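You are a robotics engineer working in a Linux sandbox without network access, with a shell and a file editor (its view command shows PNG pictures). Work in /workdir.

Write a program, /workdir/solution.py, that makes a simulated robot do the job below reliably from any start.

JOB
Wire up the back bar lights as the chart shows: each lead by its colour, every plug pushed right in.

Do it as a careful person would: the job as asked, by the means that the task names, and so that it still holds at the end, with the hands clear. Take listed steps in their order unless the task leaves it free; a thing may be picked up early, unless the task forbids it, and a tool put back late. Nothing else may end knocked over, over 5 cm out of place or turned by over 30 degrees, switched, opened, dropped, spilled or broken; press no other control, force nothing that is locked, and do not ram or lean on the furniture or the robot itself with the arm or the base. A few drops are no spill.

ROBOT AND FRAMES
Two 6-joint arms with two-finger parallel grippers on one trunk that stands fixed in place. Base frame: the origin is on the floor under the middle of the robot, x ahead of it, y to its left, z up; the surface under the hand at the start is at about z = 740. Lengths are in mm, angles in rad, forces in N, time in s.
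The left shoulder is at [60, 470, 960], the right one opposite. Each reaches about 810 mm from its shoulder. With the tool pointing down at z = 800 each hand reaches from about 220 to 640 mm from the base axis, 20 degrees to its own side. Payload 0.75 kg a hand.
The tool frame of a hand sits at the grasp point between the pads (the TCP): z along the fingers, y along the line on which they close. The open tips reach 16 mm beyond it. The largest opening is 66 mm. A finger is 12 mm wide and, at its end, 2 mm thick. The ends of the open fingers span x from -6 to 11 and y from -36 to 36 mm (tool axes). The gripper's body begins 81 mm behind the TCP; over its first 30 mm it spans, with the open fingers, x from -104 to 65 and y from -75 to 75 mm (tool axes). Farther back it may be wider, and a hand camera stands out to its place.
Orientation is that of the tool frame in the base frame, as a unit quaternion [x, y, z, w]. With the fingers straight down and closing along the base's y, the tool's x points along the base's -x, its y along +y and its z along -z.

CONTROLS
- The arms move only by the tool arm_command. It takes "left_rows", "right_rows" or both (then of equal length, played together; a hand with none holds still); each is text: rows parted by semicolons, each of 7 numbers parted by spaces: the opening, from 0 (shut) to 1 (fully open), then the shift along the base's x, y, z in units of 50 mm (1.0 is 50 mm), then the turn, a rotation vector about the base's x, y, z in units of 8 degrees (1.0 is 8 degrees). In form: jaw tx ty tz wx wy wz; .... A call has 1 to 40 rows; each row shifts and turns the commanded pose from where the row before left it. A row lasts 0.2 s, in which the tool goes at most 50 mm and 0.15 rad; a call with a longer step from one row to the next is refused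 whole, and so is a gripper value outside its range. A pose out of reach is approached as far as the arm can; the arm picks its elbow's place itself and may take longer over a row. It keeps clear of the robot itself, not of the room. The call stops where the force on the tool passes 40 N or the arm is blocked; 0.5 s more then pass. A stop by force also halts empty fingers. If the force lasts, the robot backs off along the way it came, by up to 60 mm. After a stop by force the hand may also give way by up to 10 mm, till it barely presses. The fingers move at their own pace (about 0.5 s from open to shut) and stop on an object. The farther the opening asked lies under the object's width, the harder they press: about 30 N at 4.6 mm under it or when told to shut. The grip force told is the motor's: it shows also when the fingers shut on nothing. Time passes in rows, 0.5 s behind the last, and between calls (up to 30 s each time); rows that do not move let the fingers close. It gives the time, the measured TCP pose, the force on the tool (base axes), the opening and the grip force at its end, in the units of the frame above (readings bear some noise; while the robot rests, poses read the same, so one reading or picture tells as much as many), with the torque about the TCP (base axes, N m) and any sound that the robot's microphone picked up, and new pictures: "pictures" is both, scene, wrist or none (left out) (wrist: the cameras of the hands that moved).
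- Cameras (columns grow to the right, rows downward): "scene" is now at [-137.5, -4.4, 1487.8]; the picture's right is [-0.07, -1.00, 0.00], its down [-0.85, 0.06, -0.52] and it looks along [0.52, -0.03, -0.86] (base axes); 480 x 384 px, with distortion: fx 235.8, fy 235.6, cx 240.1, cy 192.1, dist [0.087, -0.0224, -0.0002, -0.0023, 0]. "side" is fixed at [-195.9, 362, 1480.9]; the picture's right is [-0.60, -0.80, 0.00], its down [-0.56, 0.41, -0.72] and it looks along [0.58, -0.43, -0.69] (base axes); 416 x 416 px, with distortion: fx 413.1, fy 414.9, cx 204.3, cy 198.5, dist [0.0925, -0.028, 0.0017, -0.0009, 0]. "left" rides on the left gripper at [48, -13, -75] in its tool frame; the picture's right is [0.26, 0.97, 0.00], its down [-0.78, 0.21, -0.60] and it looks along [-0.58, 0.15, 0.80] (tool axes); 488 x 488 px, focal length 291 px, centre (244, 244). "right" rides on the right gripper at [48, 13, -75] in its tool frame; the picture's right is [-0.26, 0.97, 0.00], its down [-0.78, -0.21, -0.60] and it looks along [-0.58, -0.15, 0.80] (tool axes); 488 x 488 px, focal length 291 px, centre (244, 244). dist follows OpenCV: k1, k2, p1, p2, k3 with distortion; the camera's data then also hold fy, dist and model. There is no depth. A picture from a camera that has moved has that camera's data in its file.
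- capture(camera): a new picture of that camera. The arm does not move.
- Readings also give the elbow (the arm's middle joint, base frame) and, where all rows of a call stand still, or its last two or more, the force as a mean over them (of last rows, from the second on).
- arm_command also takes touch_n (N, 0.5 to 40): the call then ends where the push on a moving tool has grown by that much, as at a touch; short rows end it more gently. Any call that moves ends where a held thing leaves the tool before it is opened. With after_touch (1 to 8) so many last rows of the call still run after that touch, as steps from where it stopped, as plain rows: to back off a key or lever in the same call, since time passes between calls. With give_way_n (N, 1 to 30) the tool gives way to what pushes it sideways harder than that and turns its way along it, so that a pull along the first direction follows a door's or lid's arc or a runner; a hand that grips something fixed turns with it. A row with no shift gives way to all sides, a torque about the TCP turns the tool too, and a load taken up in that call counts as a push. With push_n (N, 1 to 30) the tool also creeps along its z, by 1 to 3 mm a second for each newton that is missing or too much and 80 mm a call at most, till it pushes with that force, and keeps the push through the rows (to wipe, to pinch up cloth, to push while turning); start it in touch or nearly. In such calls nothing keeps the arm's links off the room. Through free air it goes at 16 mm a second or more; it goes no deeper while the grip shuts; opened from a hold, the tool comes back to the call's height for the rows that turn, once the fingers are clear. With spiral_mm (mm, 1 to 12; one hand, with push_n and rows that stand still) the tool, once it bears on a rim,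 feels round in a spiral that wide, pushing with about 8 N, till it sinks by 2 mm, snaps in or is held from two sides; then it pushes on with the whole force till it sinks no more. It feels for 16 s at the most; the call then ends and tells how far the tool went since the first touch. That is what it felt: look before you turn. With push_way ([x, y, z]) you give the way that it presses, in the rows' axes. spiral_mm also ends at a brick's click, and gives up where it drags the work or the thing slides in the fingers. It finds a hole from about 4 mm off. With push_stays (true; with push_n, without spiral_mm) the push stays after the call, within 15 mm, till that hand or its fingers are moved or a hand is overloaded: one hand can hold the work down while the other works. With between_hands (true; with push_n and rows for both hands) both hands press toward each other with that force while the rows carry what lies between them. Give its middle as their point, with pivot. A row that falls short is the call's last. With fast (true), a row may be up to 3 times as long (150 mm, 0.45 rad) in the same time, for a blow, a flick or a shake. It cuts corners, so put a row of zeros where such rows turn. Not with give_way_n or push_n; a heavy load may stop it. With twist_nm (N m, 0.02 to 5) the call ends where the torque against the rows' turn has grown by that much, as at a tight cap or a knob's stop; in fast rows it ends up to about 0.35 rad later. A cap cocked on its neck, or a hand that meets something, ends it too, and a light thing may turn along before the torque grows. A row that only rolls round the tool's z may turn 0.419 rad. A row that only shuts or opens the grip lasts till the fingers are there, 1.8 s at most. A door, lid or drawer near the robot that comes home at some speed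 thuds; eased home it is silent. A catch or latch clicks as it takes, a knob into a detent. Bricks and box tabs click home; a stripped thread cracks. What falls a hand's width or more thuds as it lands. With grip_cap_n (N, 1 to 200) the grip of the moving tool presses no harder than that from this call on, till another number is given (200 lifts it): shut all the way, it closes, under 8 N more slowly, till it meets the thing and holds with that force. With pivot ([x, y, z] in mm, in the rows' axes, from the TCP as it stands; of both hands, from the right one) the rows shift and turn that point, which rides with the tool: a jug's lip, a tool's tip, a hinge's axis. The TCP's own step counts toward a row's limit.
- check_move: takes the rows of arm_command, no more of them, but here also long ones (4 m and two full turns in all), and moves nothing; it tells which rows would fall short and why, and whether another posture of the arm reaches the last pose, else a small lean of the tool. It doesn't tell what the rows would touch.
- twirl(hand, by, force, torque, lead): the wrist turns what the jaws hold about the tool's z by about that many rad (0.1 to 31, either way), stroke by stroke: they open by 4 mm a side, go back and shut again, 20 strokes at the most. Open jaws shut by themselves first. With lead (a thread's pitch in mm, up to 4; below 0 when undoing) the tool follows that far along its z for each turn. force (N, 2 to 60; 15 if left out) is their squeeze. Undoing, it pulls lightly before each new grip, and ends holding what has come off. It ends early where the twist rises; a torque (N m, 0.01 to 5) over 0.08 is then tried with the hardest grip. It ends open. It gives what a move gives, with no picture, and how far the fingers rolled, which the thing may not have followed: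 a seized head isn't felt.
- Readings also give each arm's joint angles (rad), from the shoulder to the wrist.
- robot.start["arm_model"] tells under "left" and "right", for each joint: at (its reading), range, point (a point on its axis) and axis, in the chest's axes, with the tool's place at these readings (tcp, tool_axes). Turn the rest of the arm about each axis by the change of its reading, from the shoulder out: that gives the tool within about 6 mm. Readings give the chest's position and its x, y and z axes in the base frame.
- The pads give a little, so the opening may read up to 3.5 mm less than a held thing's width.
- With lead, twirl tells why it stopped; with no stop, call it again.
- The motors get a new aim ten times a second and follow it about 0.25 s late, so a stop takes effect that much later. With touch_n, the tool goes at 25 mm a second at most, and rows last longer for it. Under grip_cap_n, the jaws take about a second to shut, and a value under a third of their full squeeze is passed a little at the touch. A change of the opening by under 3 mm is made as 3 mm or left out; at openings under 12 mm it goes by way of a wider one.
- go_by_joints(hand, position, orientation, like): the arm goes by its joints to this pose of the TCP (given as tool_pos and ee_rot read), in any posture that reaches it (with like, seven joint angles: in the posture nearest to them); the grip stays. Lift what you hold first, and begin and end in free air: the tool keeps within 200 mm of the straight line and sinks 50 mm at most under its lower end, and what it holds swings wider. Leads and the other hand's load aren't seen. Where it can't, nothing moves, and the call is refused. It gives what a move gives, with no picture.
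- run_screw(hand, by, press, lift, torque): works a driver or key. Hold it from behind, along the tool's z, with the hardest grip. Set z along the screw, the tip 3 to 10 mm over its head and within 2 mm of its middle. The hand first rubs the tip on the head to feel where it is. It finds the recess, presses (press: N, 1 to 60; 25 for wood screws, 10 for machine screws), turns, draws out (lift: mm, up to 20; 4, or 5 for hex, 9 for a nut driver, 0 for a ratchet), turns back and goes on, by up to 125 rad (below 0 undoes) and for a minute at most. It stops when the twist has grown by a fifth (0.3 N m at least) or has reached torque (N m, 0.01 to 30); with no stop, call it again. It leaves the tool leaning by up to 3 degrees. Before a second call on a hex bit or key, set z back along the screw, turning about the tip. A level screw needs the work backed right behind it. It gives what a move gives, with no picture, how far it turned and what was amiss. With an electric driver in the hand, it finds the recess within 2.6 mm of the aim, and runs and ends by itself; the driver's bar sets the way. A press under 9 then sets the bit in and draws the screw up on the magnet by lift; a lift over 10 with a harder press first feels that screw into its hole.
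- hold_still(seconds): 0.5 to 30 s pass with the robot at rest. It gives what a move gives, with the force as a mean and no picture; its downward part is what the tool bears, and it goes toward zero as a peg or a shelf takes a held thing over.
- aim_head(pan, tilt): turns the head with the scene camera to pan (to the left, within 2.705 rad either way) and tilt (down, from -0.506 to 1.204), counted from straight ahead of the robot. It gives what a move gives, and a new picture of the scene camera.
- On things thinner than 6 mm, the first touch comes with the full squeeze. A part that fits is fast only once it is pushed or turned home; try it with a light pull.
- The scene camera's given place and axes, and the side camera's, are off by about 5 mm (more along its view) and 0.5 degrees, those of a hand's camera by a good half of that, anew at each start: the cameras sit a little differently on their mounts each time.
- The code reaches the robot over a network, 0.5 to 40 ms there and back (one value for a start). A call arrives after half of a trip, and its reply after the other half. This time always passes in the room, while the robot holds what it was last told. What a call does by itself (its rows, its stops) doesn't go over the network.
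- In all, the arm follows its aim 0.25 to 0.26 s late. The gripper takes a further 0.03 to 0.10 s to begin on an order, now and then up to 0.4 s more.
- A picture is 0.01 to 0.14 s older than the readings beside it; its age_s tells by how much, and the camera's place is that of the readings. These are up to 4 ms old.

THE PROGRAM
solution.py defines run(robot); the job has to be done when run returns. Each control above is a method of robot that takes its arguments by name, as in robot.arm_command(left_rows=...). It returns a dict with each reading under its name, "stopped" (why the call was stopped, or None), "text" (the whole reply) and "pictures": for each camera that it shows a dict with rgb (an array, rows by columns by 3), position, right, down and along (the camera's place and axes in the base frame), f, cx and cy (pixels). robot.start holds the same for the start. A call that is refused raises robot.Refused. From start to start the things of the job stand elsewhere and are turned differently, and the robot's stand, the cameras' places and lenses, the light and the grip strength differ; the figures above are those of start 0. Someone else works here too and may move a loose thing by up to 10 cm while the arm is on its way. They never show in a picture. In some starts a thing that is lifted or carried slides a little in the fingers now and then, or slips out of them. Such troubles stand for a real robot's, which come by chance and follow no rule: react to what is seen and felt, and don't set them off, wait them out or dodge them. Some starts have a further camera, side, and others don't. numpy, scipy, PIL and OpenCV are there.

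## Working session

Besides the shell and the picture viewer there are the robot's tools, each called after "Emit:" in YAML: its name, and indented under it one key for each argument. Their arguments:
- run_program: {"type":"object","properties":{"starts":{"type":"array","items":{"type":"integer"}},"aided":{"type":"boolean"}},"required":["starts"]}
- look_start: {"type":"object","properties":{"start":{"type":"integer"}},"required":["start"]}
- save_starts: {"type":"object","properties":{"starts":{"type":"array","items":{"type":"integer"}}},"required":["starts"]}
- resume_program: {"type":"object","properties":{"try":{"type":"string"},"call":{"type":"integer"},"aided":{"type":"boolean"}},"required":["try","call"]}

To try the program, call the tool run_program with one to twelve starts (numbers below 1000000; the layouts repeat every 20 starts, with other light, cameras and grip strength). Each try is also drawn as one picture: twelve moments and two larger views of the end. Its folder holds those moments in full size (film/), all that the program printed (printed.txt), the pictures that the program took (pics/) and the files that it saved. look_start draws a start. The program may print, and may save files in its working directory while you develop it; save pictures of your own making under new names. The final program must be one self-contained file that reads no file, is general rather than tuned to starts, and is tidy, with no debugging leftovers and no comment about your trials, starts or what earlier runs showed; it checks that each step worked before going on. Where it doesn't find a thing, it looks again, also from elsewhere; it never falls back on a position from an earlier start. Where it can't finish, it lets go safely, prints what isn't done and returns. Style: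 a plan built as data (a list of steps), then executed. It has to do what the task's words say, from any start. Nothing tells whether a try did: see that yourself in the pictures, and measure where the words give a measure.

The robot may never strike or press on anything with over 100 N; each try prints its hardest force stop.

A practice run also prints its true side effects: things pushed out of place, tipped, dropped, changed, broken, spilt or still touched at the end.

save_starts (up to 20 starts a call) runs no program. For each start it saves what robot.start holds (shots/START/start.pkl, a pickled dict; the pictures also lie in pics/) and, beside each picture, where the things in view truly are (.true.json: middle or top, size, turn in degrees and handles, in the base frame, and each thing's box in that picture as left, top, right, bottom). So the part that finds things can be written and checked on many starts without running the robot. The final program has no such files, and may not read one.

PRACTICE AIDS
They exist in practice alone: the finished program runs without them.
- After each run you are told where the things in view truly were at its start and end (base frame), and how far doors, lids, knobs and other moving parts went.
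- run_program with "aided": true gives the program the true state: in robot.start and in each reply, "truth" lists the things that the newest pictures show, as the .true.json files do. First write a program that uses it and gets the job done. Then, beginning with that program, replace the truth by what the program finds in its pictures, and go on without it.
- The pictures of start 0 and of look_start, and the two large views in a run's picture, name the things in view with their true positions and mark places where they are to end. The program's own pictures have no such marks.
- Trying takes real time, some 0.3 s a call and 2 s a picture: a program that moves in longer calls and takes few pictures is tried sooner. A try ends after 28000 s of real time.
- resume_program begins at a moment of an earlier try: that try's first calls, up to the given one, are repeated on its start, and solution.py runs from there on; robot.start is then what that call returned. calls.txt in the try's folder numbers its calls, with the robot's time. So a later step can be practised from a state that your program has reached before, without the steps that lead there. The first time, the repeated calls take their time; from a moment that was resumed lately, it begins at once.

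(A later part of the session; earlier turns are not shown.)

```bash
cd /workdir && cat src/p4_*.py src/p5_*.py
```

```text
# ---------------------------------------------------------------- the leads
# A plug's frame: origin in the middle of its body, x toward its pin.

PLUG_RADIUS, PLUG_FRONT, PLUG_TIP, CORD_RADIUS = 6.5, 13.0, 23.0, 2.5

# colour: the length of the cord between its plugs
CORDS = {"black": 228, "white": 228, "red": 428, "blue": 465, "yellow": 348}


def lathe(*rings):
    angles = np.linspace(0, 2 * np.pi, 20, endpoint=False)
    return np.array([(x, radius * np.cos(a), radius * np.sin(a))
                     for x, radius in rings for a in angles])


BODY = lathe((PLUG_FRONT, PLUG_RADIUS), (-11.8, PLUG_RADIUS), (-13, 5.3))
TAIL = lathe((-13, 4.0), (-23, 2.8))
PIN = lathe((PLUG_FRONT, 3.2), (PLUG_TIP, 3.0))
CORD = lathe((-23, 2.2), (-33, 2.2))
SURROUND = lathe((PLUG_FRONT + 4, 10.5), (-15, 10.5))


def plug_pose(middle, yaw):
    return Pose(middle, turn(EZ * yaw))


def seat(board, socket, gap=0.0):
    """The pose of a plug that lacks gap mm of being right in a socket."""
    return board * Pose([-PLUG_FRONT - gap, SOCKETS[socket][1], SOCKET_Z])


def yaw_of(pose):
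    return np.arctan2(pose.R[1, 0], pose.R[0, 0])


def lead_evidence(view, table):
    """For each lead a map that is 1 where its colour shows, -1 on the bare table and 0
    where something else may hide it. table is the table's colour."""
    light, red, yellow = np.moveaxis(opponent(cv2.GaussianBlur(view.rgb, (0, 0), 0.6)) - table, -1, 0)
    bare = view.clear * np.exp(-(red / 0.2) ** 2 - (yellow / 0.16) ** 2) + 1e-3
    def blur(image):
        small = cv2.resize(image, None, fx=1 / 8, fy=1 / 8, interpolation=cv2.INTER_AREA)
        return cv2.resize(cv2.GaussianBlur(small, (0, 0), 3), image.shape[::-1])
    light = light - blur(light * bare) / blur(bare)
    neutral = (0.5 - np.hypot(red + 0.15, yellow + 0.3)) / 0.1
    maps = {
        "red": (red - 0.8) / 0.4,
        "blue": (-yellow - 0.85) / 0.3,
        "yellow": (yellow - 0.65 - np.maximum(red - 0.3, 0)) / 0.3,
        "white": np.minimum((light / 0.5 - yellow / 0.3 - 1) / 0.5, neutral),
        "black": np.minimum((-light / 0.75 - yellow / 0.4 - 1) / 0.4, neutral),
    }
    maps = {colour: np.clip(value, -1, 1).astype(np.float32) for colour, value in maps.items()}
    covers = {colour: cv2.dilate(np.uint8(maps[colour] > 0), np.ones((3, 3))) == 0
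              for colour in ("red", "blue", "yellow")}
    for colour in ("black", "white"):
        maps[colour][~np.all(list(covers.values()), 0)] = -1
    anything = np.max(list(maps.values()), 0)
    return {colour: view.clear * np.where(value < 0, np.maximum(value, np.minimum(anything, 0) - 0.15),
                                          value)
            for colour, value in maps.items()}


class Silhouette:
    """Compares a plug's outline with the evidence for its colour near a first guess."""

    def __init__(self, view, evidence, guess, reach):
        self.view = view
        pixels = view.project(guess.outer(box((-33 - reach, 23 + reach), (-11 - reach, 11 + reach),
                                              (-11, 11))))
        self.corner = np.clip(pixels.min(0), -40, 520)
        size = np.clip(pixels.max(0), -30, 530) - self.corner
        self.zoom = 4.0 * max(view.pose.inner(guess.p)[2], 30) / view.focal[0]
        self.evidence = cv2.warpAffine(
            evidence, np.c_[np.eye(2), -self.corner] * self.zoom,
            tuple(np.maximum(size * self.zoom, 8).astype(int)))

    def draw(self, pose, *parts):
        mask = np.zeros(self.evidence.shape, np.float32)
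        for points, value in parts:
            outline = (self.view.project(pose.outer(points)) - self.corner) * self.zoom
            hull = cv2.convexHull(np.round(np.clip(outline, -2000, 2000) * 16).astype(np.int32))
            cv2.fillConvexPoly(mask, hull, value, cv2.LINE_8, 4)
        return mask

    def covered(self, pose):
        """The evidence that the plug explains, roughly in square mm."""
        mask = self.draw(pose, (TAIL, 1), (BODY, 1))
        return float(np.vdot(mask, self.evidence)) / 16

    def fit(self, guess, freedoms, stiffness):
        """The best pose. Each freedom is a shift and a turn in the guess's frame, of the
        size that costs stiffness square mm of evidence."""
        def pose(x):
            move = x @ freedoms
            return guess * Pose(move[:3], turn(move[3:]))
        x = np.zeros(len(freedoms))
        for step in (0.6, 0.2):
            x = minimize(lambda x: stiffness * x @ x - self.covered(pose(x)), x, method="Nelder-Mead",
                         options={"initial_simplex": x + step * np.eye(len(x) + 1, len(x)),
                                  "xatol": 0.01, "fatol": 0.2}).x
        return pose(x)

    def shares(self, pose):
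        """The mean evidence on the body, on the tail and cord, and around the body."""
        mask = self.draw(pose, (SURROUND, 3), (PIN, 0), (CORD, 2), (TAIL, 2), (BODY, 1))
        return [float(self.evidence[mask == k].sum() / max((mask == k).sum(), 1)) for k in (1, 2, 3)]


class Outline:
    """Compares the edges of a nearby plug with those in a picture, whatever its colour."""

    WAYS = 16

    def __init__(self, view):
        def flanks(image, x, y):
            return sum(cv2.warpAffine(image, np.float32([[1, 0, k * x], [0, 1, k * y]]), image.shape[::-1])
                       for k in (1, -1))
        colours = cv2.GaussianBlur(opponent(view.rgb) * np.float32([1, 0.6, 0.6]), (0, 0), 0.8)
        dx, dy = (cv2.Sobel(colours, cv2.CV_32F, *order) / 8 for order in ((1, 0), (0, 1)))
        maps = []
        for angle in np.arange(self.WAYS) * np.pi / self.WAYS:
            x, y, _ = heading(angle)
            slope = np.linalg.norm(x * dx + y * dy, axis=-1).astype(np.float32)
            slope = (slope + flanks(slope, -1.5 * y, 1.5 * x)) / 3
            beside = flanks(slope, 2.5 * x, 2.5 * y) / 2
            maps.append(np.maximum(slope - beside, 0) / (slope + beside + 0.025))
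        self.view, self.maps = view, np.vstack(maps)

    def edges(self, pose):
        """Both ends of short pieces of the plug's visible edges. Each edge runs between two
        places given as x, radius and the angle from the camera's side."""
        _, y, z = pose.inner(self.view.pose.p)
        grazing = np.arccos(6.35 / max(np.hypot(y, z), 7))
        edges = [((13, 6.35, -1.2), (13, 6.35, 1.2), 16), ((-12.6, 6.35, -1.2), (-12.6, 6.35, 1.2), 8),
                 ((-23.2, 2.76, -1.3), (-23.2, 2.76, 1.3), 10)]
        for side in (1, -1):
            edges += [((12, 6.35, side * grazing), (-12.6, 6.35, side * grazing), 14),
                      ((-12.6, 6.35, side * 1.6), (-12.6, 6.35, side * 2.6), 7),
                      ((-15.6, 3.6, side * 1.6), (-23.2, 2.76, side * 1.6), 8)]
        lines = [np.linspace(*edge) for edge in edges]
        x, radius, angle = np.vstack([np.dstack([line[:-1], line[1:]]) for line in lines]).transpose(1, 2, 0)
        angle = angle + np.arctan2(z, y)
        return pose.outer(np.dstack([x, radius * np.cos(angle), radius * np.sin(angle)]))

    def scores(self, pose, shifts):
        """How well the edges match with the plug shifted by each of these."""
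        first, last = self.edges(pose)
        across, down = (self.view.project(last) - self.view.project(first)).T
        ways = np.round(np.arctan2(across, -down) / np.pi * self.WAYS) % self.WAYS
        rows = len(self.view.rgb)
        uv = np.clip(self.view.project((first + last) / 2 + shifts[:, None]), 0, rows - 1)
        uv[..., 1] += ways * rows
        return cv2.remap(self.maps, uv.astype(np.float32), None, cv2.INTER_LINEAR).mean(1)

    def fit(self, guess, shifts, pitches, oddness):
        """The best of the guess's shifts and pitches, refined, and its score.
        oddness(shifts, pitch) counts against unlikely ones."""
        for _ in range(2):
            scores = np.array([self.scores(guess * Pose(np.zeros(3), turn(EY * pitch)), shifts @ guess.R.T)
                               - 0.01 * oddness(shifts, pitch) for pitch in pitches])
            row, column = np.unravel_index(np.argmax(scores), scores.shape)
            shift, pitch = shifts[column], pitches[row]
            shifts = shift + box(np.linspace(-1, 1, 11), np.linspace(-0.4, 0.4, 5), np.linspace(-1, 1, 11))
            pitches = pitch + np.linspace(-0.06, 0.06, 9)
        return guess * Pose(shift, turn(EY * pitch)), scores.max()

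    def in_hand(self, guess):
        """A plug between the fingers: it may have slid, or have lain with its pin down."""
        def oddness(shifts, pitch):
            x, y, z = shifts.T
            return ((x / 4) ** 2 + (y / 0.3) ** 2 + ((z - 11 * abs(pitch)) / (1 + 8 * abs(pitch))) ** 2
                    + np.log1p((pitch / 0.06) ** 2))
        return self.fit(guess, box(np.arange(-9, 9.1, 0.5), [0], np.arange(-7, 7.1, 0.5)),
                        np.arange(-0.4, 0.9, 0.04), oddness)

    def in_socket(self, home):
        """A plug that is in a socket, or part way out of it."""
        def oddness(shifts, pitch):
            return ((shifts / [6, 0.8, 0.8]) ** 2).sum(1) + (pitch / 0.03) ** 2
        near = np.arange(-1.5, 1.6, 0.5)
        return self.fit(home, box(np.arange(-10, 2.1, 0.5), near, near), [0.0], oddness)


LYING = np.array([[3, 0, 0, 0, 0, 0], [0, 3, 0, 0, 0, 0], [0, 0, 0, 0, 0, 0.2]])


def fit_lying(view, evidence, guess):
    """A plug on the table near the guess, and how well it matches (1 at best)."""
    silhouette = Silhouette(view, evidence, guess, 8)
    pose = silhouette.fit(guess, LYING, 1.0)
    body, tail, around = silhouette.shares(pose)
    return pose, 0.6 * body + 0.4 * tail - max(around + 0.4, 0)


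def plug_patterns():
    """How a plug looks from above, a cell to the mm, at each of its headings."""
    x, y = np.meshgrid(np.arange(32, -33, -1), np.arange(32, -33, -1), indexing="ij")
    yaws = np.radians(np.arange(0, 360, 10))
    along = np.multiply.outer(np.cos(yaws), x) + np.multiply.outer(np.sin(yaws), y)
    aside = np.abs(np.multiply.outer(np.cos(yaws), y) - np.multiply.outer(np.sin(yaws), x))
    body = (np.abs(along) < 13) & (aside < 6.5)
    tail = (along <= -13) & (along > -31) & (aside < 2.8)
    around = (np.abs(along) < 19) & (aside < 10.5) & ~body & (aside > 3.5)
    ahead = (along > 23) & (along < 31) & (aside < 3)
    return yaws, (body + 1.5 * tail - 0.6 * around - 1.0 * ahead).astype(np.float32)


PLUG_YAWS, PLUG_PATTERNS = plug_patterns()


def find_plugs(view, evidence, centre, reach):
    """The plugs of one colour that lie on the table within reach (x, y) of a place."""
    size = 2 * np.array(reach, int) + 65
    corner = np.array([*(np.array(centre[:2]) + size // 2), TABLE_Z + PLUG_RADIUS])
    top, seen = view.sample(grid(corner, -EY, -EX, size[1], size[0]), evidence)
    top[~seen] = 0
    solid = cv2.GaussianBlur(np.maximum(top, 0), (0, 0), 4.5)
    solid[:36], solid[-36:], solid[:, :36], solid[:, -36:] = 0, 0, 0, 0
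    plugs = []
    for _ in range(8):
        row, column = np.unravel_index(np.argmax(solid), solid.shape)
        if solid[row, column] < 0.55:
            break
        around = cv2.getRectSubPix(top, (81, 81), (float(column), float(row)))
        scores = np.array([cv2.matchTemplate(around, pattern, cv2.TM_CCORR) for pattern in PLUG_PATTERNS])
        turned, down, across = np.unravel_index(np.argmax(scores), scores.shape)
        cv2.circle(solid, (int(column), int(row)), 11, 0, -1)
        guess = plug_pose(corner - [row + down - 8, column + across - 8, 0], PLUG_YAWS[turned])
        if scores.max() > 250 and all(np.linalg.norm(guess.p - plug.p) > 9 for plug, _ in plugs):
            plugs.append(fit_lying(view, evidence, guess))
    return plugs


def on_table(board, points, margin):
    x, y, _ = np.moveaxis(board.inner(points), -1, 0)
    return (x > TABLE_FRONT + margin) & (np.abs(y) < TABLE_SIDE - margin)


def hide_board(view, board):
    for y, width, depth, _, _ in DEVICES.values():
        view.hide(board.outer(box((0, depth), (y - width / 2, y + width / 2), (DECK_Z, LID_Z))))


def table_colour(view, board):
    """The colour of the table in front of the board, if enough of it is in sight."""
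    colours, seen = view.sample(board.outer(grid([-15, 420, 0], -4 * EY, -4 * EX, 210, 55)))
    return np.median(opponent(colours[seen]), 0) if seen.sum() > 300 else None


class Scene:
    """What the hand cameras show of one lead, and of the others that may be in its way."""

    def __init__(self, colour, board):
        self.colour, self.board, self.looks, self.plugs = colour, board, [], []

    def add(self, view, evidence, centre, reach):
        """Takes in a picture. Gives the loose plugs that it shows within reach of a place."""
        own = evidence[self.colour]
        others = np.max([value for colour, value in evidence.items() if colour != self.colour], 0)
        self.looks.append((view, own, cv2.dilate(others, np.ones((3, 3)))))
        return sorted((match for match in find_plugs(view, own, centre, reach)
                       if on_table(self.board, match[0].p, 8)), key=lambda match: -match[1])

    def note(self, found):
        """Keeps the best match for each place."""
        kept = []
        for plug, score in sorted(self.plugs + found, key=lambda match: -match[1]):
            if score > 0.3 and all(distance(plug.p, other.p) > 22 for other, _ in kept):
                kept.append((plug, score))
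        self.plugs = kept

    def forget(self, plug):
        self.plugs = [match for match in self.plugs if distance(match[0].p, plug.p) > 15]

    def own(self, points):
        """The evidence for the lead at a grid of points, mostly from the nearest pictures."""
        total, weights = 0.0, 1e-3
        for view, own, _ in self.looks:
            value, seen = view.sample(points, own)
            weight = seen * (300 / distance(points, view.pose.p)) ** 4
            total, weights = total + weight * value, weights + weight
        return total / weights

    def crowded(self, points):
        """Where another lead may be, at a grid of points: no picture shows them to be empty."""
        least = np.full(points.shape[:2], np.inf)
        for view, _, others in self.looks:
            value, seen = view.sample(points, others)
            seen &= distance(points, view.pose.p) < 450
            least[seen] = np.minimum(least, value)[seen]
        return (least > 0.1) & (least < np.inf)

    def follow_cord(self, plug, length):
        """Poses every 4 mm along the cord behind a plug, heading toward it, with their
        distance from it. Stretches that don't show are left out."""
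        place = plug_pose(plug.outer([-22, 0, CORD_RADIUS + 1 - PLUG_RADIUS]), yaw_of(plug))
        points, yaw = [place.p], yaw_of(plug) + np.pi
        bends = np.linspace(-0.28, 0.28, 15)
        while len(points) * 4 < length - 14:
            yaws = yaw + np.outer(bends, [1, 1.6, 2.0, 2.2])
            arcs = points[-1] + 4 * np.cumsum(np.dstack([np.cos(yaws), np.sin(yaws), 0 * yaws]), 1)
            fits = cv2.GaussianBlur(self.own(arcs).mean(1), (1, 5), 1).ravel() - bends ** 2
            if fits.max() < -0.4:
                break
            points.append(arcs[fits.argmax(), 0])
            yaw = yaws[fits.argmax(), 0]
        shows = self.own(np.array([points]))[0] > 0.3
        return [(plug_pose(points[k] - EZ, np.arctan2(*(points[k - 2] - points[k + 2])[1::-1])), 22 + 4 * k)
                for k in range(2, len(points) - 2) if shows[k - 1:k + 2].all()]


# ---------------------------------------------------------------- moving an arm

FULL_WIDTH = 66.0
PLINTH_X, PLINTH_Z = 165.0, 835.0
HAND_BODY = np.vstack([box((-22, 22), np.linspace(-75, 75, 7), (-81, -111)),
                       box((45, 65), (-25, 0, 25), (-66, -92)),
                       box((-104, -80, -55), (-24, 0, 24), (-88, -135)),
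                       box((-35, 35), (-35, 35), (-160, -230))])
FINGER_SKIN = np.vstack([FINGER, *[np.linspace(FINGER[a], FINGER[b], 7)
                                   for a, b in ((1, 4), (2, 5), (3, 11), (5, 7))]])


class Trouble(Exception):
    """A step didn't work out as meant."""


def finger_skins(width):
    return np.vstack([finger_points(FINGER_SKIN, side, width) for side in (1, -1)])


def obstacles():
    """Boxes around the things of the board, in its frame."""
    blocks = [((-5, -415, -50), (75, 415, DECK_Z))]
    for name, (y, width, depth, _, _) in DEVICES.items():
        blocks.append(((0, y - width / 2, 0), (depth, y + width / 2, LID_Z)))
        if name.endswith("light"):
            blocks.append(((LAMP_X - LAMP_RADIUS, y - LAMP_RADIUS, 0),
                           (LAMP_X + LAMP_RADIUS, y + LAMP_RADIUS, LAMP_Z)))
        if name == "dimmer":
            blocks.append(((10, y - 20, 0), (55, y + 20, LID_Z + 24)))
    return blocks


class Surroundings:
    """What the hands keep clear of: the board, the plugs in it and the robot's plinth."""

    def __init__(self, calibration):
        self.calibration, self.blocks, self.plugged = calibration, obstacles(), {}

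    def clearance(self, points):
        local = self.calibration.board.inner(points)
        plugs = [((-42, SOCKETS[name][1] - 7, SOCKET_Z - 7), (0, SOCKETS[name][1] + 7, SOCKET_Z + 7))
                 for name in self.plugged]
        low, high = np.array(self.blocks + plugs).transpose(1, 0, 2)[:, :, None]
        outside = np.maximum(np.maximum(low - local, local - high), 0)
        plinth = np.hypot(np.maximum(points[:, 0] - PLINTH_X, 0), np.maximum(points[:, 2] - PLINTH_Z, 0))
        return min(np.linalg.norm(outside, axis=-1).min(), plinth.min() - 4)


def between(first, last, shift=40.0, angle=0.12):
    """Poses in even steps from first (left out) to last, the shortest way."""
    twist = first.twist_to(last)
    count = int(max(np.linalg.norm(last.p - first.p) / shift, np.linalg.norm(twist) / angle)) + 1
    return [Pose(first.p + (last.p - first.p) * k / count, turn(twist * k / count) @ first.R)
            for k in range(1, count + 1)]


def stroke(target, way, length):
    """Poses that run up to the target along a way and slow down. The joints' friction then
    leaves the same error each time, so that a second stroke cancels it."""
    return [target.shifted(-way * length * share) for share in (1, 1, 0.67, 0.4, 0.23, 0.1, 0.03, 0)]


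def row_text(rows):
    return ";".join(" ".join(f"{number:.5f}" for number in row) for row in rows)


class Arm:
    """One arm. All poses given to it are true ones, not those that its motors read."""

    def __init__(self, hand, surroundings, start):
        self.hand, self.side, self.surroundings = hand, SIDE[hand], surroundings
        self.calibration = surroundings.calibration
        self.chain = self.calibration.chains[hand]
        self.opening = FULL_WIDTH
        self.held = None  # the pose in the tool frame of the plug that it carries
        self.read(start)

    def read(self, reply):
        self.q = self.chain.reading(reply, self.hand)
        self.width = reply[f"{self.hand}_width"]
        self.force = np.array(reply.get(f"{self.hand}_mean force", reply[f"{self.hand}_ft_force"]))

    @property
    def tool(self):
        return self.calibration.tool(self.hand, self.q)

    @property
    def holds_something(self):
        return self.width > 1.0

    def reading_for(self, pose):
        """What the motors read when the tool is truly at a pose."""
        q = self.chain.solve(pose)[0]
        read = self.chain.forward(q - self.calibration.joint_errors(self.hand, q))[0]
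        return read * self.chain.forward(q)[0].inverse() * pose

    def slack(self, pose):
        """How many mm a pose could move before the arm is stretched or its wrist at a limit."""
        q, spare = self.chain.solve(pose)
        inside = np.minimum(q - self.chain.range[:, 0], self.chain.range[:, 1] - q).min()
        return min(spare, 150 * inside, 150 * (q[4] - 0.2))

    def may_reach(self, points):
        """A quick test of places on the table."""
        return distance(points + EZ * self.chain.hand, self.chain.shoulder) < self.chain.upper + self.chain.fore

    def room(self, pose, width=None):
        """How far the hand stays from everything but the table and the loose leads."""
        parts = [HAND_BODY, finger_skins(width or self.width)]
        if self.held is not None and width is None:
            parts.append(self.held.outer([[PLUG_TIP, 0, 0]]))
        return self.surroundings.clearance(pose.outer(np.vstack(parts)))

    def stance(self, pose):
        """A pose as the wrist's x and y, the tool's z, and a yaw that the wrist gets to, pitch, roll."""
        yaw, roll, tip = Rotation.from_matrix(pose.R).as_euler("ZXY")
        wrist = pose.outer([0, 0, -self.chain.hand])
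        dx, dy, _ = wrist - self.chain.shoulder
        outward = np.arctan2(dy, dx)
        return np.array([*wrist[:2], pose.p[2], outward + wrap(yaw - outward), wrap(np.pi - tip), roll])

    def sweep(self, stances):
        """Poses in small steps through a row of stances."""
        poses = []
        for a, b in zip(stances, stances[1:]):
            count = int(np.ceil(max(np.linalg.norm((b - a)[:3]) / 35, np.linalg.norm((b - a)[3:]) / 0.11) - 0.05))
            for stance in np.linspace(a, b, count + 1)[1:]:
                axes = tool_axes(*stance[3:])
                poses.append(Pose(stance[:3] + self.chain.hand * axes[:, 2] * [1, 1, 0], axes))
        return poses

    def route(self, target, height):
        """Poses that lead to the target, travelling no lower than a height."""
        ends = [self.tool, target]
        first, last = map(self.stance, ends)
        room, slack = min(12, *(self.room(pose) - 1 for pose in ends)), min(2, self.slack(ends[0]) - 3)
        for lift, inward, upright in ((0, 0, 0), (0, 30, 0.5), (50, 30, 0.5), (0, 0, 1), (40, 60, 1),
                                      (100, 60, 1)):
            above = [np.r_[end[:2], max(end[2], height), end[3:]] for end in (first, last)]
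            aside = [np.r_[end[:2] + inward * unit([320, 240 * self.side] - end[:2]),
                           max(end[2], height + lift), end[3], end[4:] * (1 - upright)]
                     for end in (first, last)]
            poses = self.sweep([first, above[0], *aside, above[1], last])
            joints = [self.q] + [self.chain.solve(pose)[0] for pose in poses]
            if np.abs(np.diff(joints, axis=0)).max(initial=0) < 0.5 and all(
                    self.slack(pose) > slack and self.room(pose) > room for pose in poses):
                return poses
        raise Trouble(f"the {self.hand} hand finds no way")

    def rows(self, poses):
        """Rows that take the tool through poses, as steps from where it is now."""
        rows, last = [], self.chain.forward(self.q)[0]
        for pose in poses:
            for step in between(last, self.reading_for(pose), 48, 0.145):
                rows.append(self.row(step.p - last.p, last.twist_to(step)))
                last = step
        return rows

    def row(self, shift, twist):
        return [self.opening / FULL_WIDTH, *shift / 50, *np.degrees(twist) / 8]

    def rest(self, count):
        return [self.row(np.zeros(3), np.zeros(3))] * count
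```

```bash
cd /workdir && cat src/p6_*.py src/p7_*.py
```

```text
# ---------------------------------------------------------------- the robot as a whole

TRAVEL_Z = TABLE_Z + 85
SEATED = 2.2  # a plug that seems to lack less than this is right in


class Rig:
    """Both arms and their cameras."""

    def __init__(self, robot):
        self.robot = robot
        self.calibration = Calibration({hand: Chain(robot.start, hand) for hand in HANDS},
                                       self.board_from_afar())
        self.surroundings = Surroundings(self.calibration)
        self.arms = {hand: Arm(hand, self.surroundings, robot.start) for hand in HANDS}
        self.table = {}  # the table's colour, as each hand's camera shows it
        self.aside = set()  # the leads that wait at the far left
        self.doubtful = set()  # the sockets that may hold a plug which isn't right in
        self.reply = robot.start

    @property
    def board(self):
        return self.calibration.board

    def board_from_afar(self):
        reply = self.robot.start
        for pan, tilt in ((0, 0.85), (0.3, 0.85), (-0.3, 0.85), (None, None)):
            board, match = find_board(View(reply["pictures"]["scene"]))
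            if match > 0.5:
                return board
            if pan is not None:
                reply = self.robot.aim_head(pan=pan, tilt=tilt)
        raise Trouble("the board isn't in sight")

    def send(self, rows, look=False, **options):
        """Plays rows for one or both arms, then rests. Tells why they were cut short, if so."""
        count = max(map(len, rows.values())) + 1
        rows = {arm: own + arm.rest(count - len(own)) for arm, own in rows.items()}
        for first in range(0, count, 40):
            texts = {f"{arm.hand}_rows": row_text(own[first:first + 40]) for arm, own in rows.items()}
            pictures = "wrist" if look and first + 40 >= count else "none"
            try:
                self.reply = self.robot.arm_command(**texts, pictures=pictures, **options)
            except self.robot.Refused as refusal:
                return str(refusal)
            for arm in self.arms.values():
                arm.read(self.reply)
            if self.reply["stopped"]:
                return self.reply["stopped"]
        return None

    def move(self, paths, look=False):
        """Takes arms along their poses and checks that they got there."""
        stopped = self.send({arm: arm.rows(poses) for arm, poses in paths.items()}, look)
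        if stopped:
            raise Trouble(f"a move was cut short: {stopped}")
        for arm, poses in paths.items():
            if poses and np.linalg.norm(arm.tool.p - poses[-1].p) > 35:
                raise Trouble(f"the {arm.hand} hand didn't get where it was sent")

    def view(self, arm):
        """The arm's newest picture, placed by the board's marks in it."""
        pictures = self.reply.get("pictures") or {}
        if arm.hand not in pictures:
            pictures = self.robot.capture(camera=arm.hand)["pictures"]
        view = View(pictures[arm.hand])
        self.calibration.hide_fingers(view, arm.hand, arm.width)
        unhidden = view.clear.copy()
        if arm.held is not None:
            for part in (BODY, PIN):
                view.hide(arm.held.outer(part), self.calibration.mount(arm.hand))
        view.marks = self.calibration.see_board(view, arm.hand, arm.q)
        view.clear = unhidden
        for other in self.others(arm):
            view.hide(other.tool.outer(np.vstack([HAND_BODY, finger_skins(other.width)])))
        return view

    def evidence(self, arm, view):
        """The maps of the leads' colours in a picture."""
        colour = table_colour(view, self.board)
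        if colour is not None:
            self.table[arm.hand] = colour
        return lead_evidence(view, self.table[arm.hand])

    def table_view(self, arm):
        """The arm's newest picture without the board and the plugs in it, and its evidence."""
        view = self.view(arm)
        hide_board(view, self.board)
        for socket in self.surroundings.plugged:
            view.hide(seat(self.board, socket).outer(SURROUND))
        return view, self.evidence(arm, view)

    def others(self, arm):
        return [other for other in self.arms.values() if other is not arm]

    def parking(self, arm):
        return Pose([290, 380 * arm.side, TABLE_Z + 200], tool_axes(0))

    def park(self, *arms):
        away = [arm for arm in arms if np.linalg.norm(arm.tool.p - self.parking(arm).p) > 70]
        if away:
            self.move({arm: arm.route(self.parking(arm), TRAVEL_Z) for arm in away})

    def look_from(self, arm, pose, height=TRAVEL_Z):
        """Takes one hand to a pose, or as near as it reaches, for a picture."""
        while arm.slack(pose) < 15 and distance(pose.p, self.parking(arm).p) > 20:
            pose = pose.shifted(20 * unit(self.parking(arm).p - pose.p))
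        self.park(*self.others(arm))
        arm.opening = FULL_WIDTH
        self.move({arm: arm.route(pose, height)}, look=True)

    def calibrate(self):
        """Each hand looks at its own fingers and at the board from several sides."""
        tour = [(-130, 250, 170, 0, 10, 0), (-120, 190, 150, 0, 15, 0), (-90, 320, 90, 0, 15, 0),
                (-110, 330, 90, -70, 15, 0), (-140, 270, 100, -40, 20, 0), (-110, 220, 85, 0, 25, 18),
                (-110, 220, 85, 0, 20, -18), (-130, 180, 100, 40, 15, 0), (-100, 170, 90, 0, 25, 0)]
        unseen = list(self.arms.values())
        for height, yaw in ((130, -1.2), (100, 1.2), (90, 0.0)):
            if unseen:
                self.move({arm: arm.route(Pose([270, 260 * arm.side, TABLE_Z + height], tool_axes(yaw * arm.side)),
                                          TRAVEL_Z) for arm in unseen}, look=True)
                unseen = [arm for arm in unseen if not self.calibration.see_fingers(
                    View(self.reply["pictures"][arm.hand]), arm.hand, arm.width)]
        for back in (0, 30, -15):
            for x, y, z, *angles in tour:
                poses = {arm: Pose([self.board.p[0] + x - back, (y + back) * arm.side, TABLE_Z + z],
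                                   tool_axes(*np.radians(angles) * [arm.side, 1, arm.side]))
                         for arm in self.arms.values()}
                paths = {arm: arm.route(pose, TRAVEL_Z) for arm, pose in poses.items() if arm.slack(pose) > 15}
                if paths:
                    self.move(paths, look=True)
                for arm in paths:
                    self.table_view(arm)
            if min(self.calibration.sightings.values()) > 3:
                return
        raise Trouble("the hand cameras don't make out the board")

    def survey(self, colour, near_y, aslant):
        """Looks over the table from above, first near a y of the board, with the hands turned
        by aslant. Yields the scene after each picture."""
        scene, front = Scene(colour, self.board), self.board.p[0]
        stations = product((-520, -330, -110, 110, 330, 520), ((255, -0.05, 0), (front - 150, 0.17, 150)))
        for y, (x, pitch, _) in sorted(stations, key=lambda station: abs(station[0] - near_y) + station[1][2]):
            arm = self.arms["left" if y > 0 else "right"]
            self.look_from(arm, Pose([x, self.board.p[1] + y, TABLE_Z + 245], tool_axes(aslant, pitch)))
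            view, evidence = self.table_view(arm)
            scene.note(scene.add(view, evidence, [(PLINTH_X + front + 20) / 2, view.pose.p[1]],
                                 [(front + 20 - PLINTH_X) / 2, 260]))
            yield scene

    def gap_in(self, arm, view, socket, colour):
        """How many mm a picture shows a plug to lack of being right in; None if there is none."""
        home = seat(self.board, socket)
        plug, score = Outline(view).in_socket(home)
        hide_board(view, self.board)
        body, tail, _ = Silhouette(view, self.evidence(arm, view)[colour], plug, 4).shares(plug)
        return -home.inner(plug.p)[0] if max(body, tail) > 0.15 and score > 0.06 else None

    def inspect(self, socket, colour):
        """Looks at a socket from ahead, and from aslant unless its plug is seen to be right in."""
        home, gap = seat(self.board, socket), None
        arm = self.arms["left" if home.p[1] > 0 else "right"]
        for yaw in (0.0, -0.7 * arm.side):
            pose = home.shifted(EZ * 62) * Pose(-22 * heading(yaw), tool_axes(yaw, 0.35))
            self.look_from(arm, pose)
            seen = self.gap_in(arm, self.view(arm), socket, colour)
            gap = gap if seen is None else seen
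            if gap is not None and gap < SEATED:
                break
        return gap


# ---------------------------------------------------------------- choosing a grip

PAD_X = 3.5
PITCHES = (10, 15, 20, 25, 30, 35)


def gripping(spot, axes, opening):
    """The tool's pose with its fingertips on the table, either side of a spot of a lead,
    and how far they reach past the lead's middle."""
    tips = np.vstack([finger_points(FINGER[:4], side, opening) for side in (1, -1)]) - [PAD_X, 0, 0]
    depth = (spot[2] - TABLE_Z + (tips @ axes[2]).min()) / axes[2, 2]
    return Pose(spot - axes @ [PAD_X, 0, depth], axes), FINGER[0, 2] - depth


def plain_grip(plug, pitch):
    return gripping(plug.outer([-3, 0, 0]), tool_axes(yaw_of(plug), np.radians(pitch)), 22)[0]


def rolled(plug, roll):
    return plug * Pose(np.zeros(3), turn(EX * np.radians(roll)))


def plain_hold(pitch):
    lying = plug_pose([0, 0, TABLE_Z + PLUG_RADIUS], 0)
    return plain_grip(lying, pitch).inverse() * lying


def way_in(arm, board, socket, held):
    """The cost and the roll of the best way to plug in what an arm holds so, if there is one."""
    ways = []
    for roll in (0, 8, -8, 16, -16, 24, -24, 32, -32):
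        poses = [rolled(seat(board, socket, gap), roll) * held.inverse() for gap in (-2, 30, 90)]
        slack = min(map(arm.slack, poses))
        if slack > 10 and arm.room(poses[0], 22) > 1.5:
            ways.append((abs(roll) / 16 + max(50 - slack, 0) / 12, roll))
    return min(ways, default=None)


def ways_in(rig, socket):
    """For each arm and pitch of its fingers that can plug in here, what that costs."""
    ways = {(arm, pitch): way_in(arm, rig.board, socket, plain_hold(pitch))
            for arm, pitch in product(rig.arms.values(), PITCHES)}
    return {(arm, pitch): way[0] + abs(pitch - 20) / 20 for (arm, pitch), way in ways.items() if way}


class Spot:
    """A place by which to take a lead: on a plug, or behind it on the cord."""

    def __init__(self, scene, plug, pose, behind):
        self.plug, self.pose, self.behind = plug, pose, behind
        self.on_plug = behind < PLUG_FRONT
        self.radius = PLUG_RADIUS if self.on_plug else CORD_RADIUS
        self.opening = 2 * self.radius + 9
        lanes = np.r_[-1, 1][:, None] * (self.radius + np.arange(1, 10, 2))
        footprints = np.array([box(np.arange(-8, 9, 2), lanes.ravel(), [z - self.radius]) for z in (2.5, 7, 12)])
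        self.clutter = scene.crowded(pose.outer(footprints)).any(0).mean()
        beneath = box(np.arange(-22, 23, 2), (-8, 8), [-4])[None]
        self.tidy = self.on_plug and self.clutter < 0.04 and scene.crowded(plug.outer(beneath)).sum() < 2
        self.cost = 12 * np.sqrt(self.clutter) + (abs(behind - 3) / 5 if self.on_plug else 4 + behind / 40)


def spots_of(scene, plug, score):
    cord = scene.follow_cord(plug, 150)
    spots = [Spot(scene, plug, pose, behind) for pose, behind in cord[::2]]
    if score > 0.55:
        spots += [Spot(scene, plug, plug * Pose([-behind, 0, 0]), behind) for behind in (3, 7, -1, 10, -5, -9)]
    return sorted(spots, key=lambda spot: spot.cost)


class Grip:
    """An arm's way to take a spot. One that is fit takes the plug straight to its socket;
    any other lays it down in a better place first."""

    def __init__(self, arm, spot, pitch, roll, turned, ways):
        self.arm, self.spot, self.pitch, self.roll = arm, spot, pitch, roll
        yaw = yaw_of(spot.pose) + turned
        axes = tool_axes(yaw, np.radians(pitch), np.radians(roll))
        self.tool, _ = gripping(spot.pose.p, axes, spot.opening)
        self.down = tool_axes(yaw, 0, np.radians(roll))[:, 2]
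        self.axes_in_hand = tool_axes(turned, np.radians(pitch)).T
        self.fit = (spot.tidy and not turned and abs(roll) <= 10 and -2 < spot.behind < 8
                    and (arm, pitch) in ways)
        self.cost = spot.cost + (roll / 16) ** 2 + (ways[arm, pitch] if self.fit else 6 + abs(pitch) / 30)
        bite = gripping(spot.pose.p, axes, 2 * spot.radius)[1]
        self.cost += max(2.5 - bite, 0) * (1 if bite > 0.5 else 10)

    def strain(self):
        """What it costs beyond that to be short of reach or room, or to turn the plug the long
        way round; None where it can't be done."""
        slack = min(self.arm.slack(self.tool.shifted(-self.down * height)) for height in (0, 80))
        room = self.arm.room(self.tool, self.spot.opening) if slack > 6 else 0
        if room < 2.5:
            return None
        coils = self.fit and abs(self.arm.stance(self.tool)[3]) > np.pi
        return max(25 - slack, 0) / 8 + max(10 - room, 0) / 2 + 10 * coils

    def held(self, tool):
        """Where the plug is in the hand, once it has shut with the tool at this pose."""
        miss = tool.p - self.tool.p
        miss[2] = np.clip(miss[2], -2.0 * abs(np.sin(np.radians(self.roll))), 1.2)
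        spot = Pose(self.tool.p + miss, tool.R).inner(self.spot.pose.p) * [1, 0, 1]
        tilt = turn(EY * (tool.R[:, 1] @ tool.twist_to(self.tool)))
        return Pose(spot, tilt @ self.axes_in_hand) * Pose([min(self.spot.behind, 45), 0, 0])


def best_grip(arms, spots, ways, bias):
    """The cheapest grip that can be done, if any. bias(grip) adds to a grip's cost."""
    grips = []
    for arm, spot, roll in product(arms, spots, (0, 10, -10, 20, -20, 28, -28)):
        angles = [(pitch, 0) for pitch in (-20, 0, 20)] + [(pitch, np.pi) for pitch in (0, 20)]
        if spot.tidy and abs(roll) <= 10:
            angles += [(pitch, 0) for pitch in PITCHES if pitch != 20]
        grips += [Grip(arm, spot, pitch, roll, turned, ways) for pitch, turned in angles]
    best, least = None, np.inf
    for cost, grip in sorted(((grip.cost + bias(grip), grip) for grip in grips), key=lambda pair: pair[0]):
        if cost >= least:
            break
        strain = grip.strain()
        if strain is not None and cost + strain < least:
            best, least = grip, cost + strain
    return best


def resting_place(arm, scene, takers, dislike):
    """Where the arm can lay the plug that it holds, clear of other leads and in reach of one
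    of the takers. dislike(places, yaw) adds to the cost of each place."""
    board, cell = scene.board, 3.0
    corner = np.array([board.p[0], board.p[1] + TABLE_SIDE, TABLE_Z])
    cells = grid(corner, -EY * cell, -EX * cell, int(2 * TABLE_SIDE / cell), int(-TABLE_FRONT / cell))
    crowded = np.any([scene.crowded(cells + EZ * z) for z in (2.5, 8, 16, 25)], 0)
    free = cell * cv2.distanceTransform(np.uint8(~crowded), cv2.DIST_L2, 3)
    places = cells[::4, ::4].reshape(-1, 3) + EZ * (PLUG_RADIUS + 1)
    places = places[on_table(board, places, 45) & arm.may_reach(places)
                    & np.any([taker.may_reach(places) for taker, _ in takers], 0)]
    yaws = np.radians(np.arange(-170, 180, 20))
    costs = np.array([dislike(places, yaw) for yaw in yaws])
    for (cost, yaw), along in product(zip(costs, yaws), (-np.linalg.norm(arm.held.p) - 5, -5, 15)):
        points = places + along * heading(yaw)
        row, column = np.clip(np.round((corner - points) / cell).astype(int).T[:2], 0,
                              np.array(free.shape)[:, None] - 1)
        cost += np.maximum(28 - free[row, column], 0) / 6
        cost += np.maximum(np.maximum(board.inner(points)[:, 0] + 75, 250 - points[:, 0]), 0) / 12
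    for index in np.argsort(costs, axis=None)[:6000]:
        turned, place = np.unravel_index(index, costs.shape)
        plug = plug_pose(places[place], yaws[turned])
        tool = plug * arm.held.inverse()
        if (np.isfinite(costs[turned, place]) and min(arm.slack(tool.shifted(EZ * z)) for z in (0, 80)) > 12
                and any(taker.slack(plain_grip(plug, pitch)) > 35 for taker, pitch in takers)
                and abs(arm.stance(tool)[3] - arm.stance(arm.tool)[3]) < 2.6 and arm.room(tool) > 12):
            return plug
    return None
```

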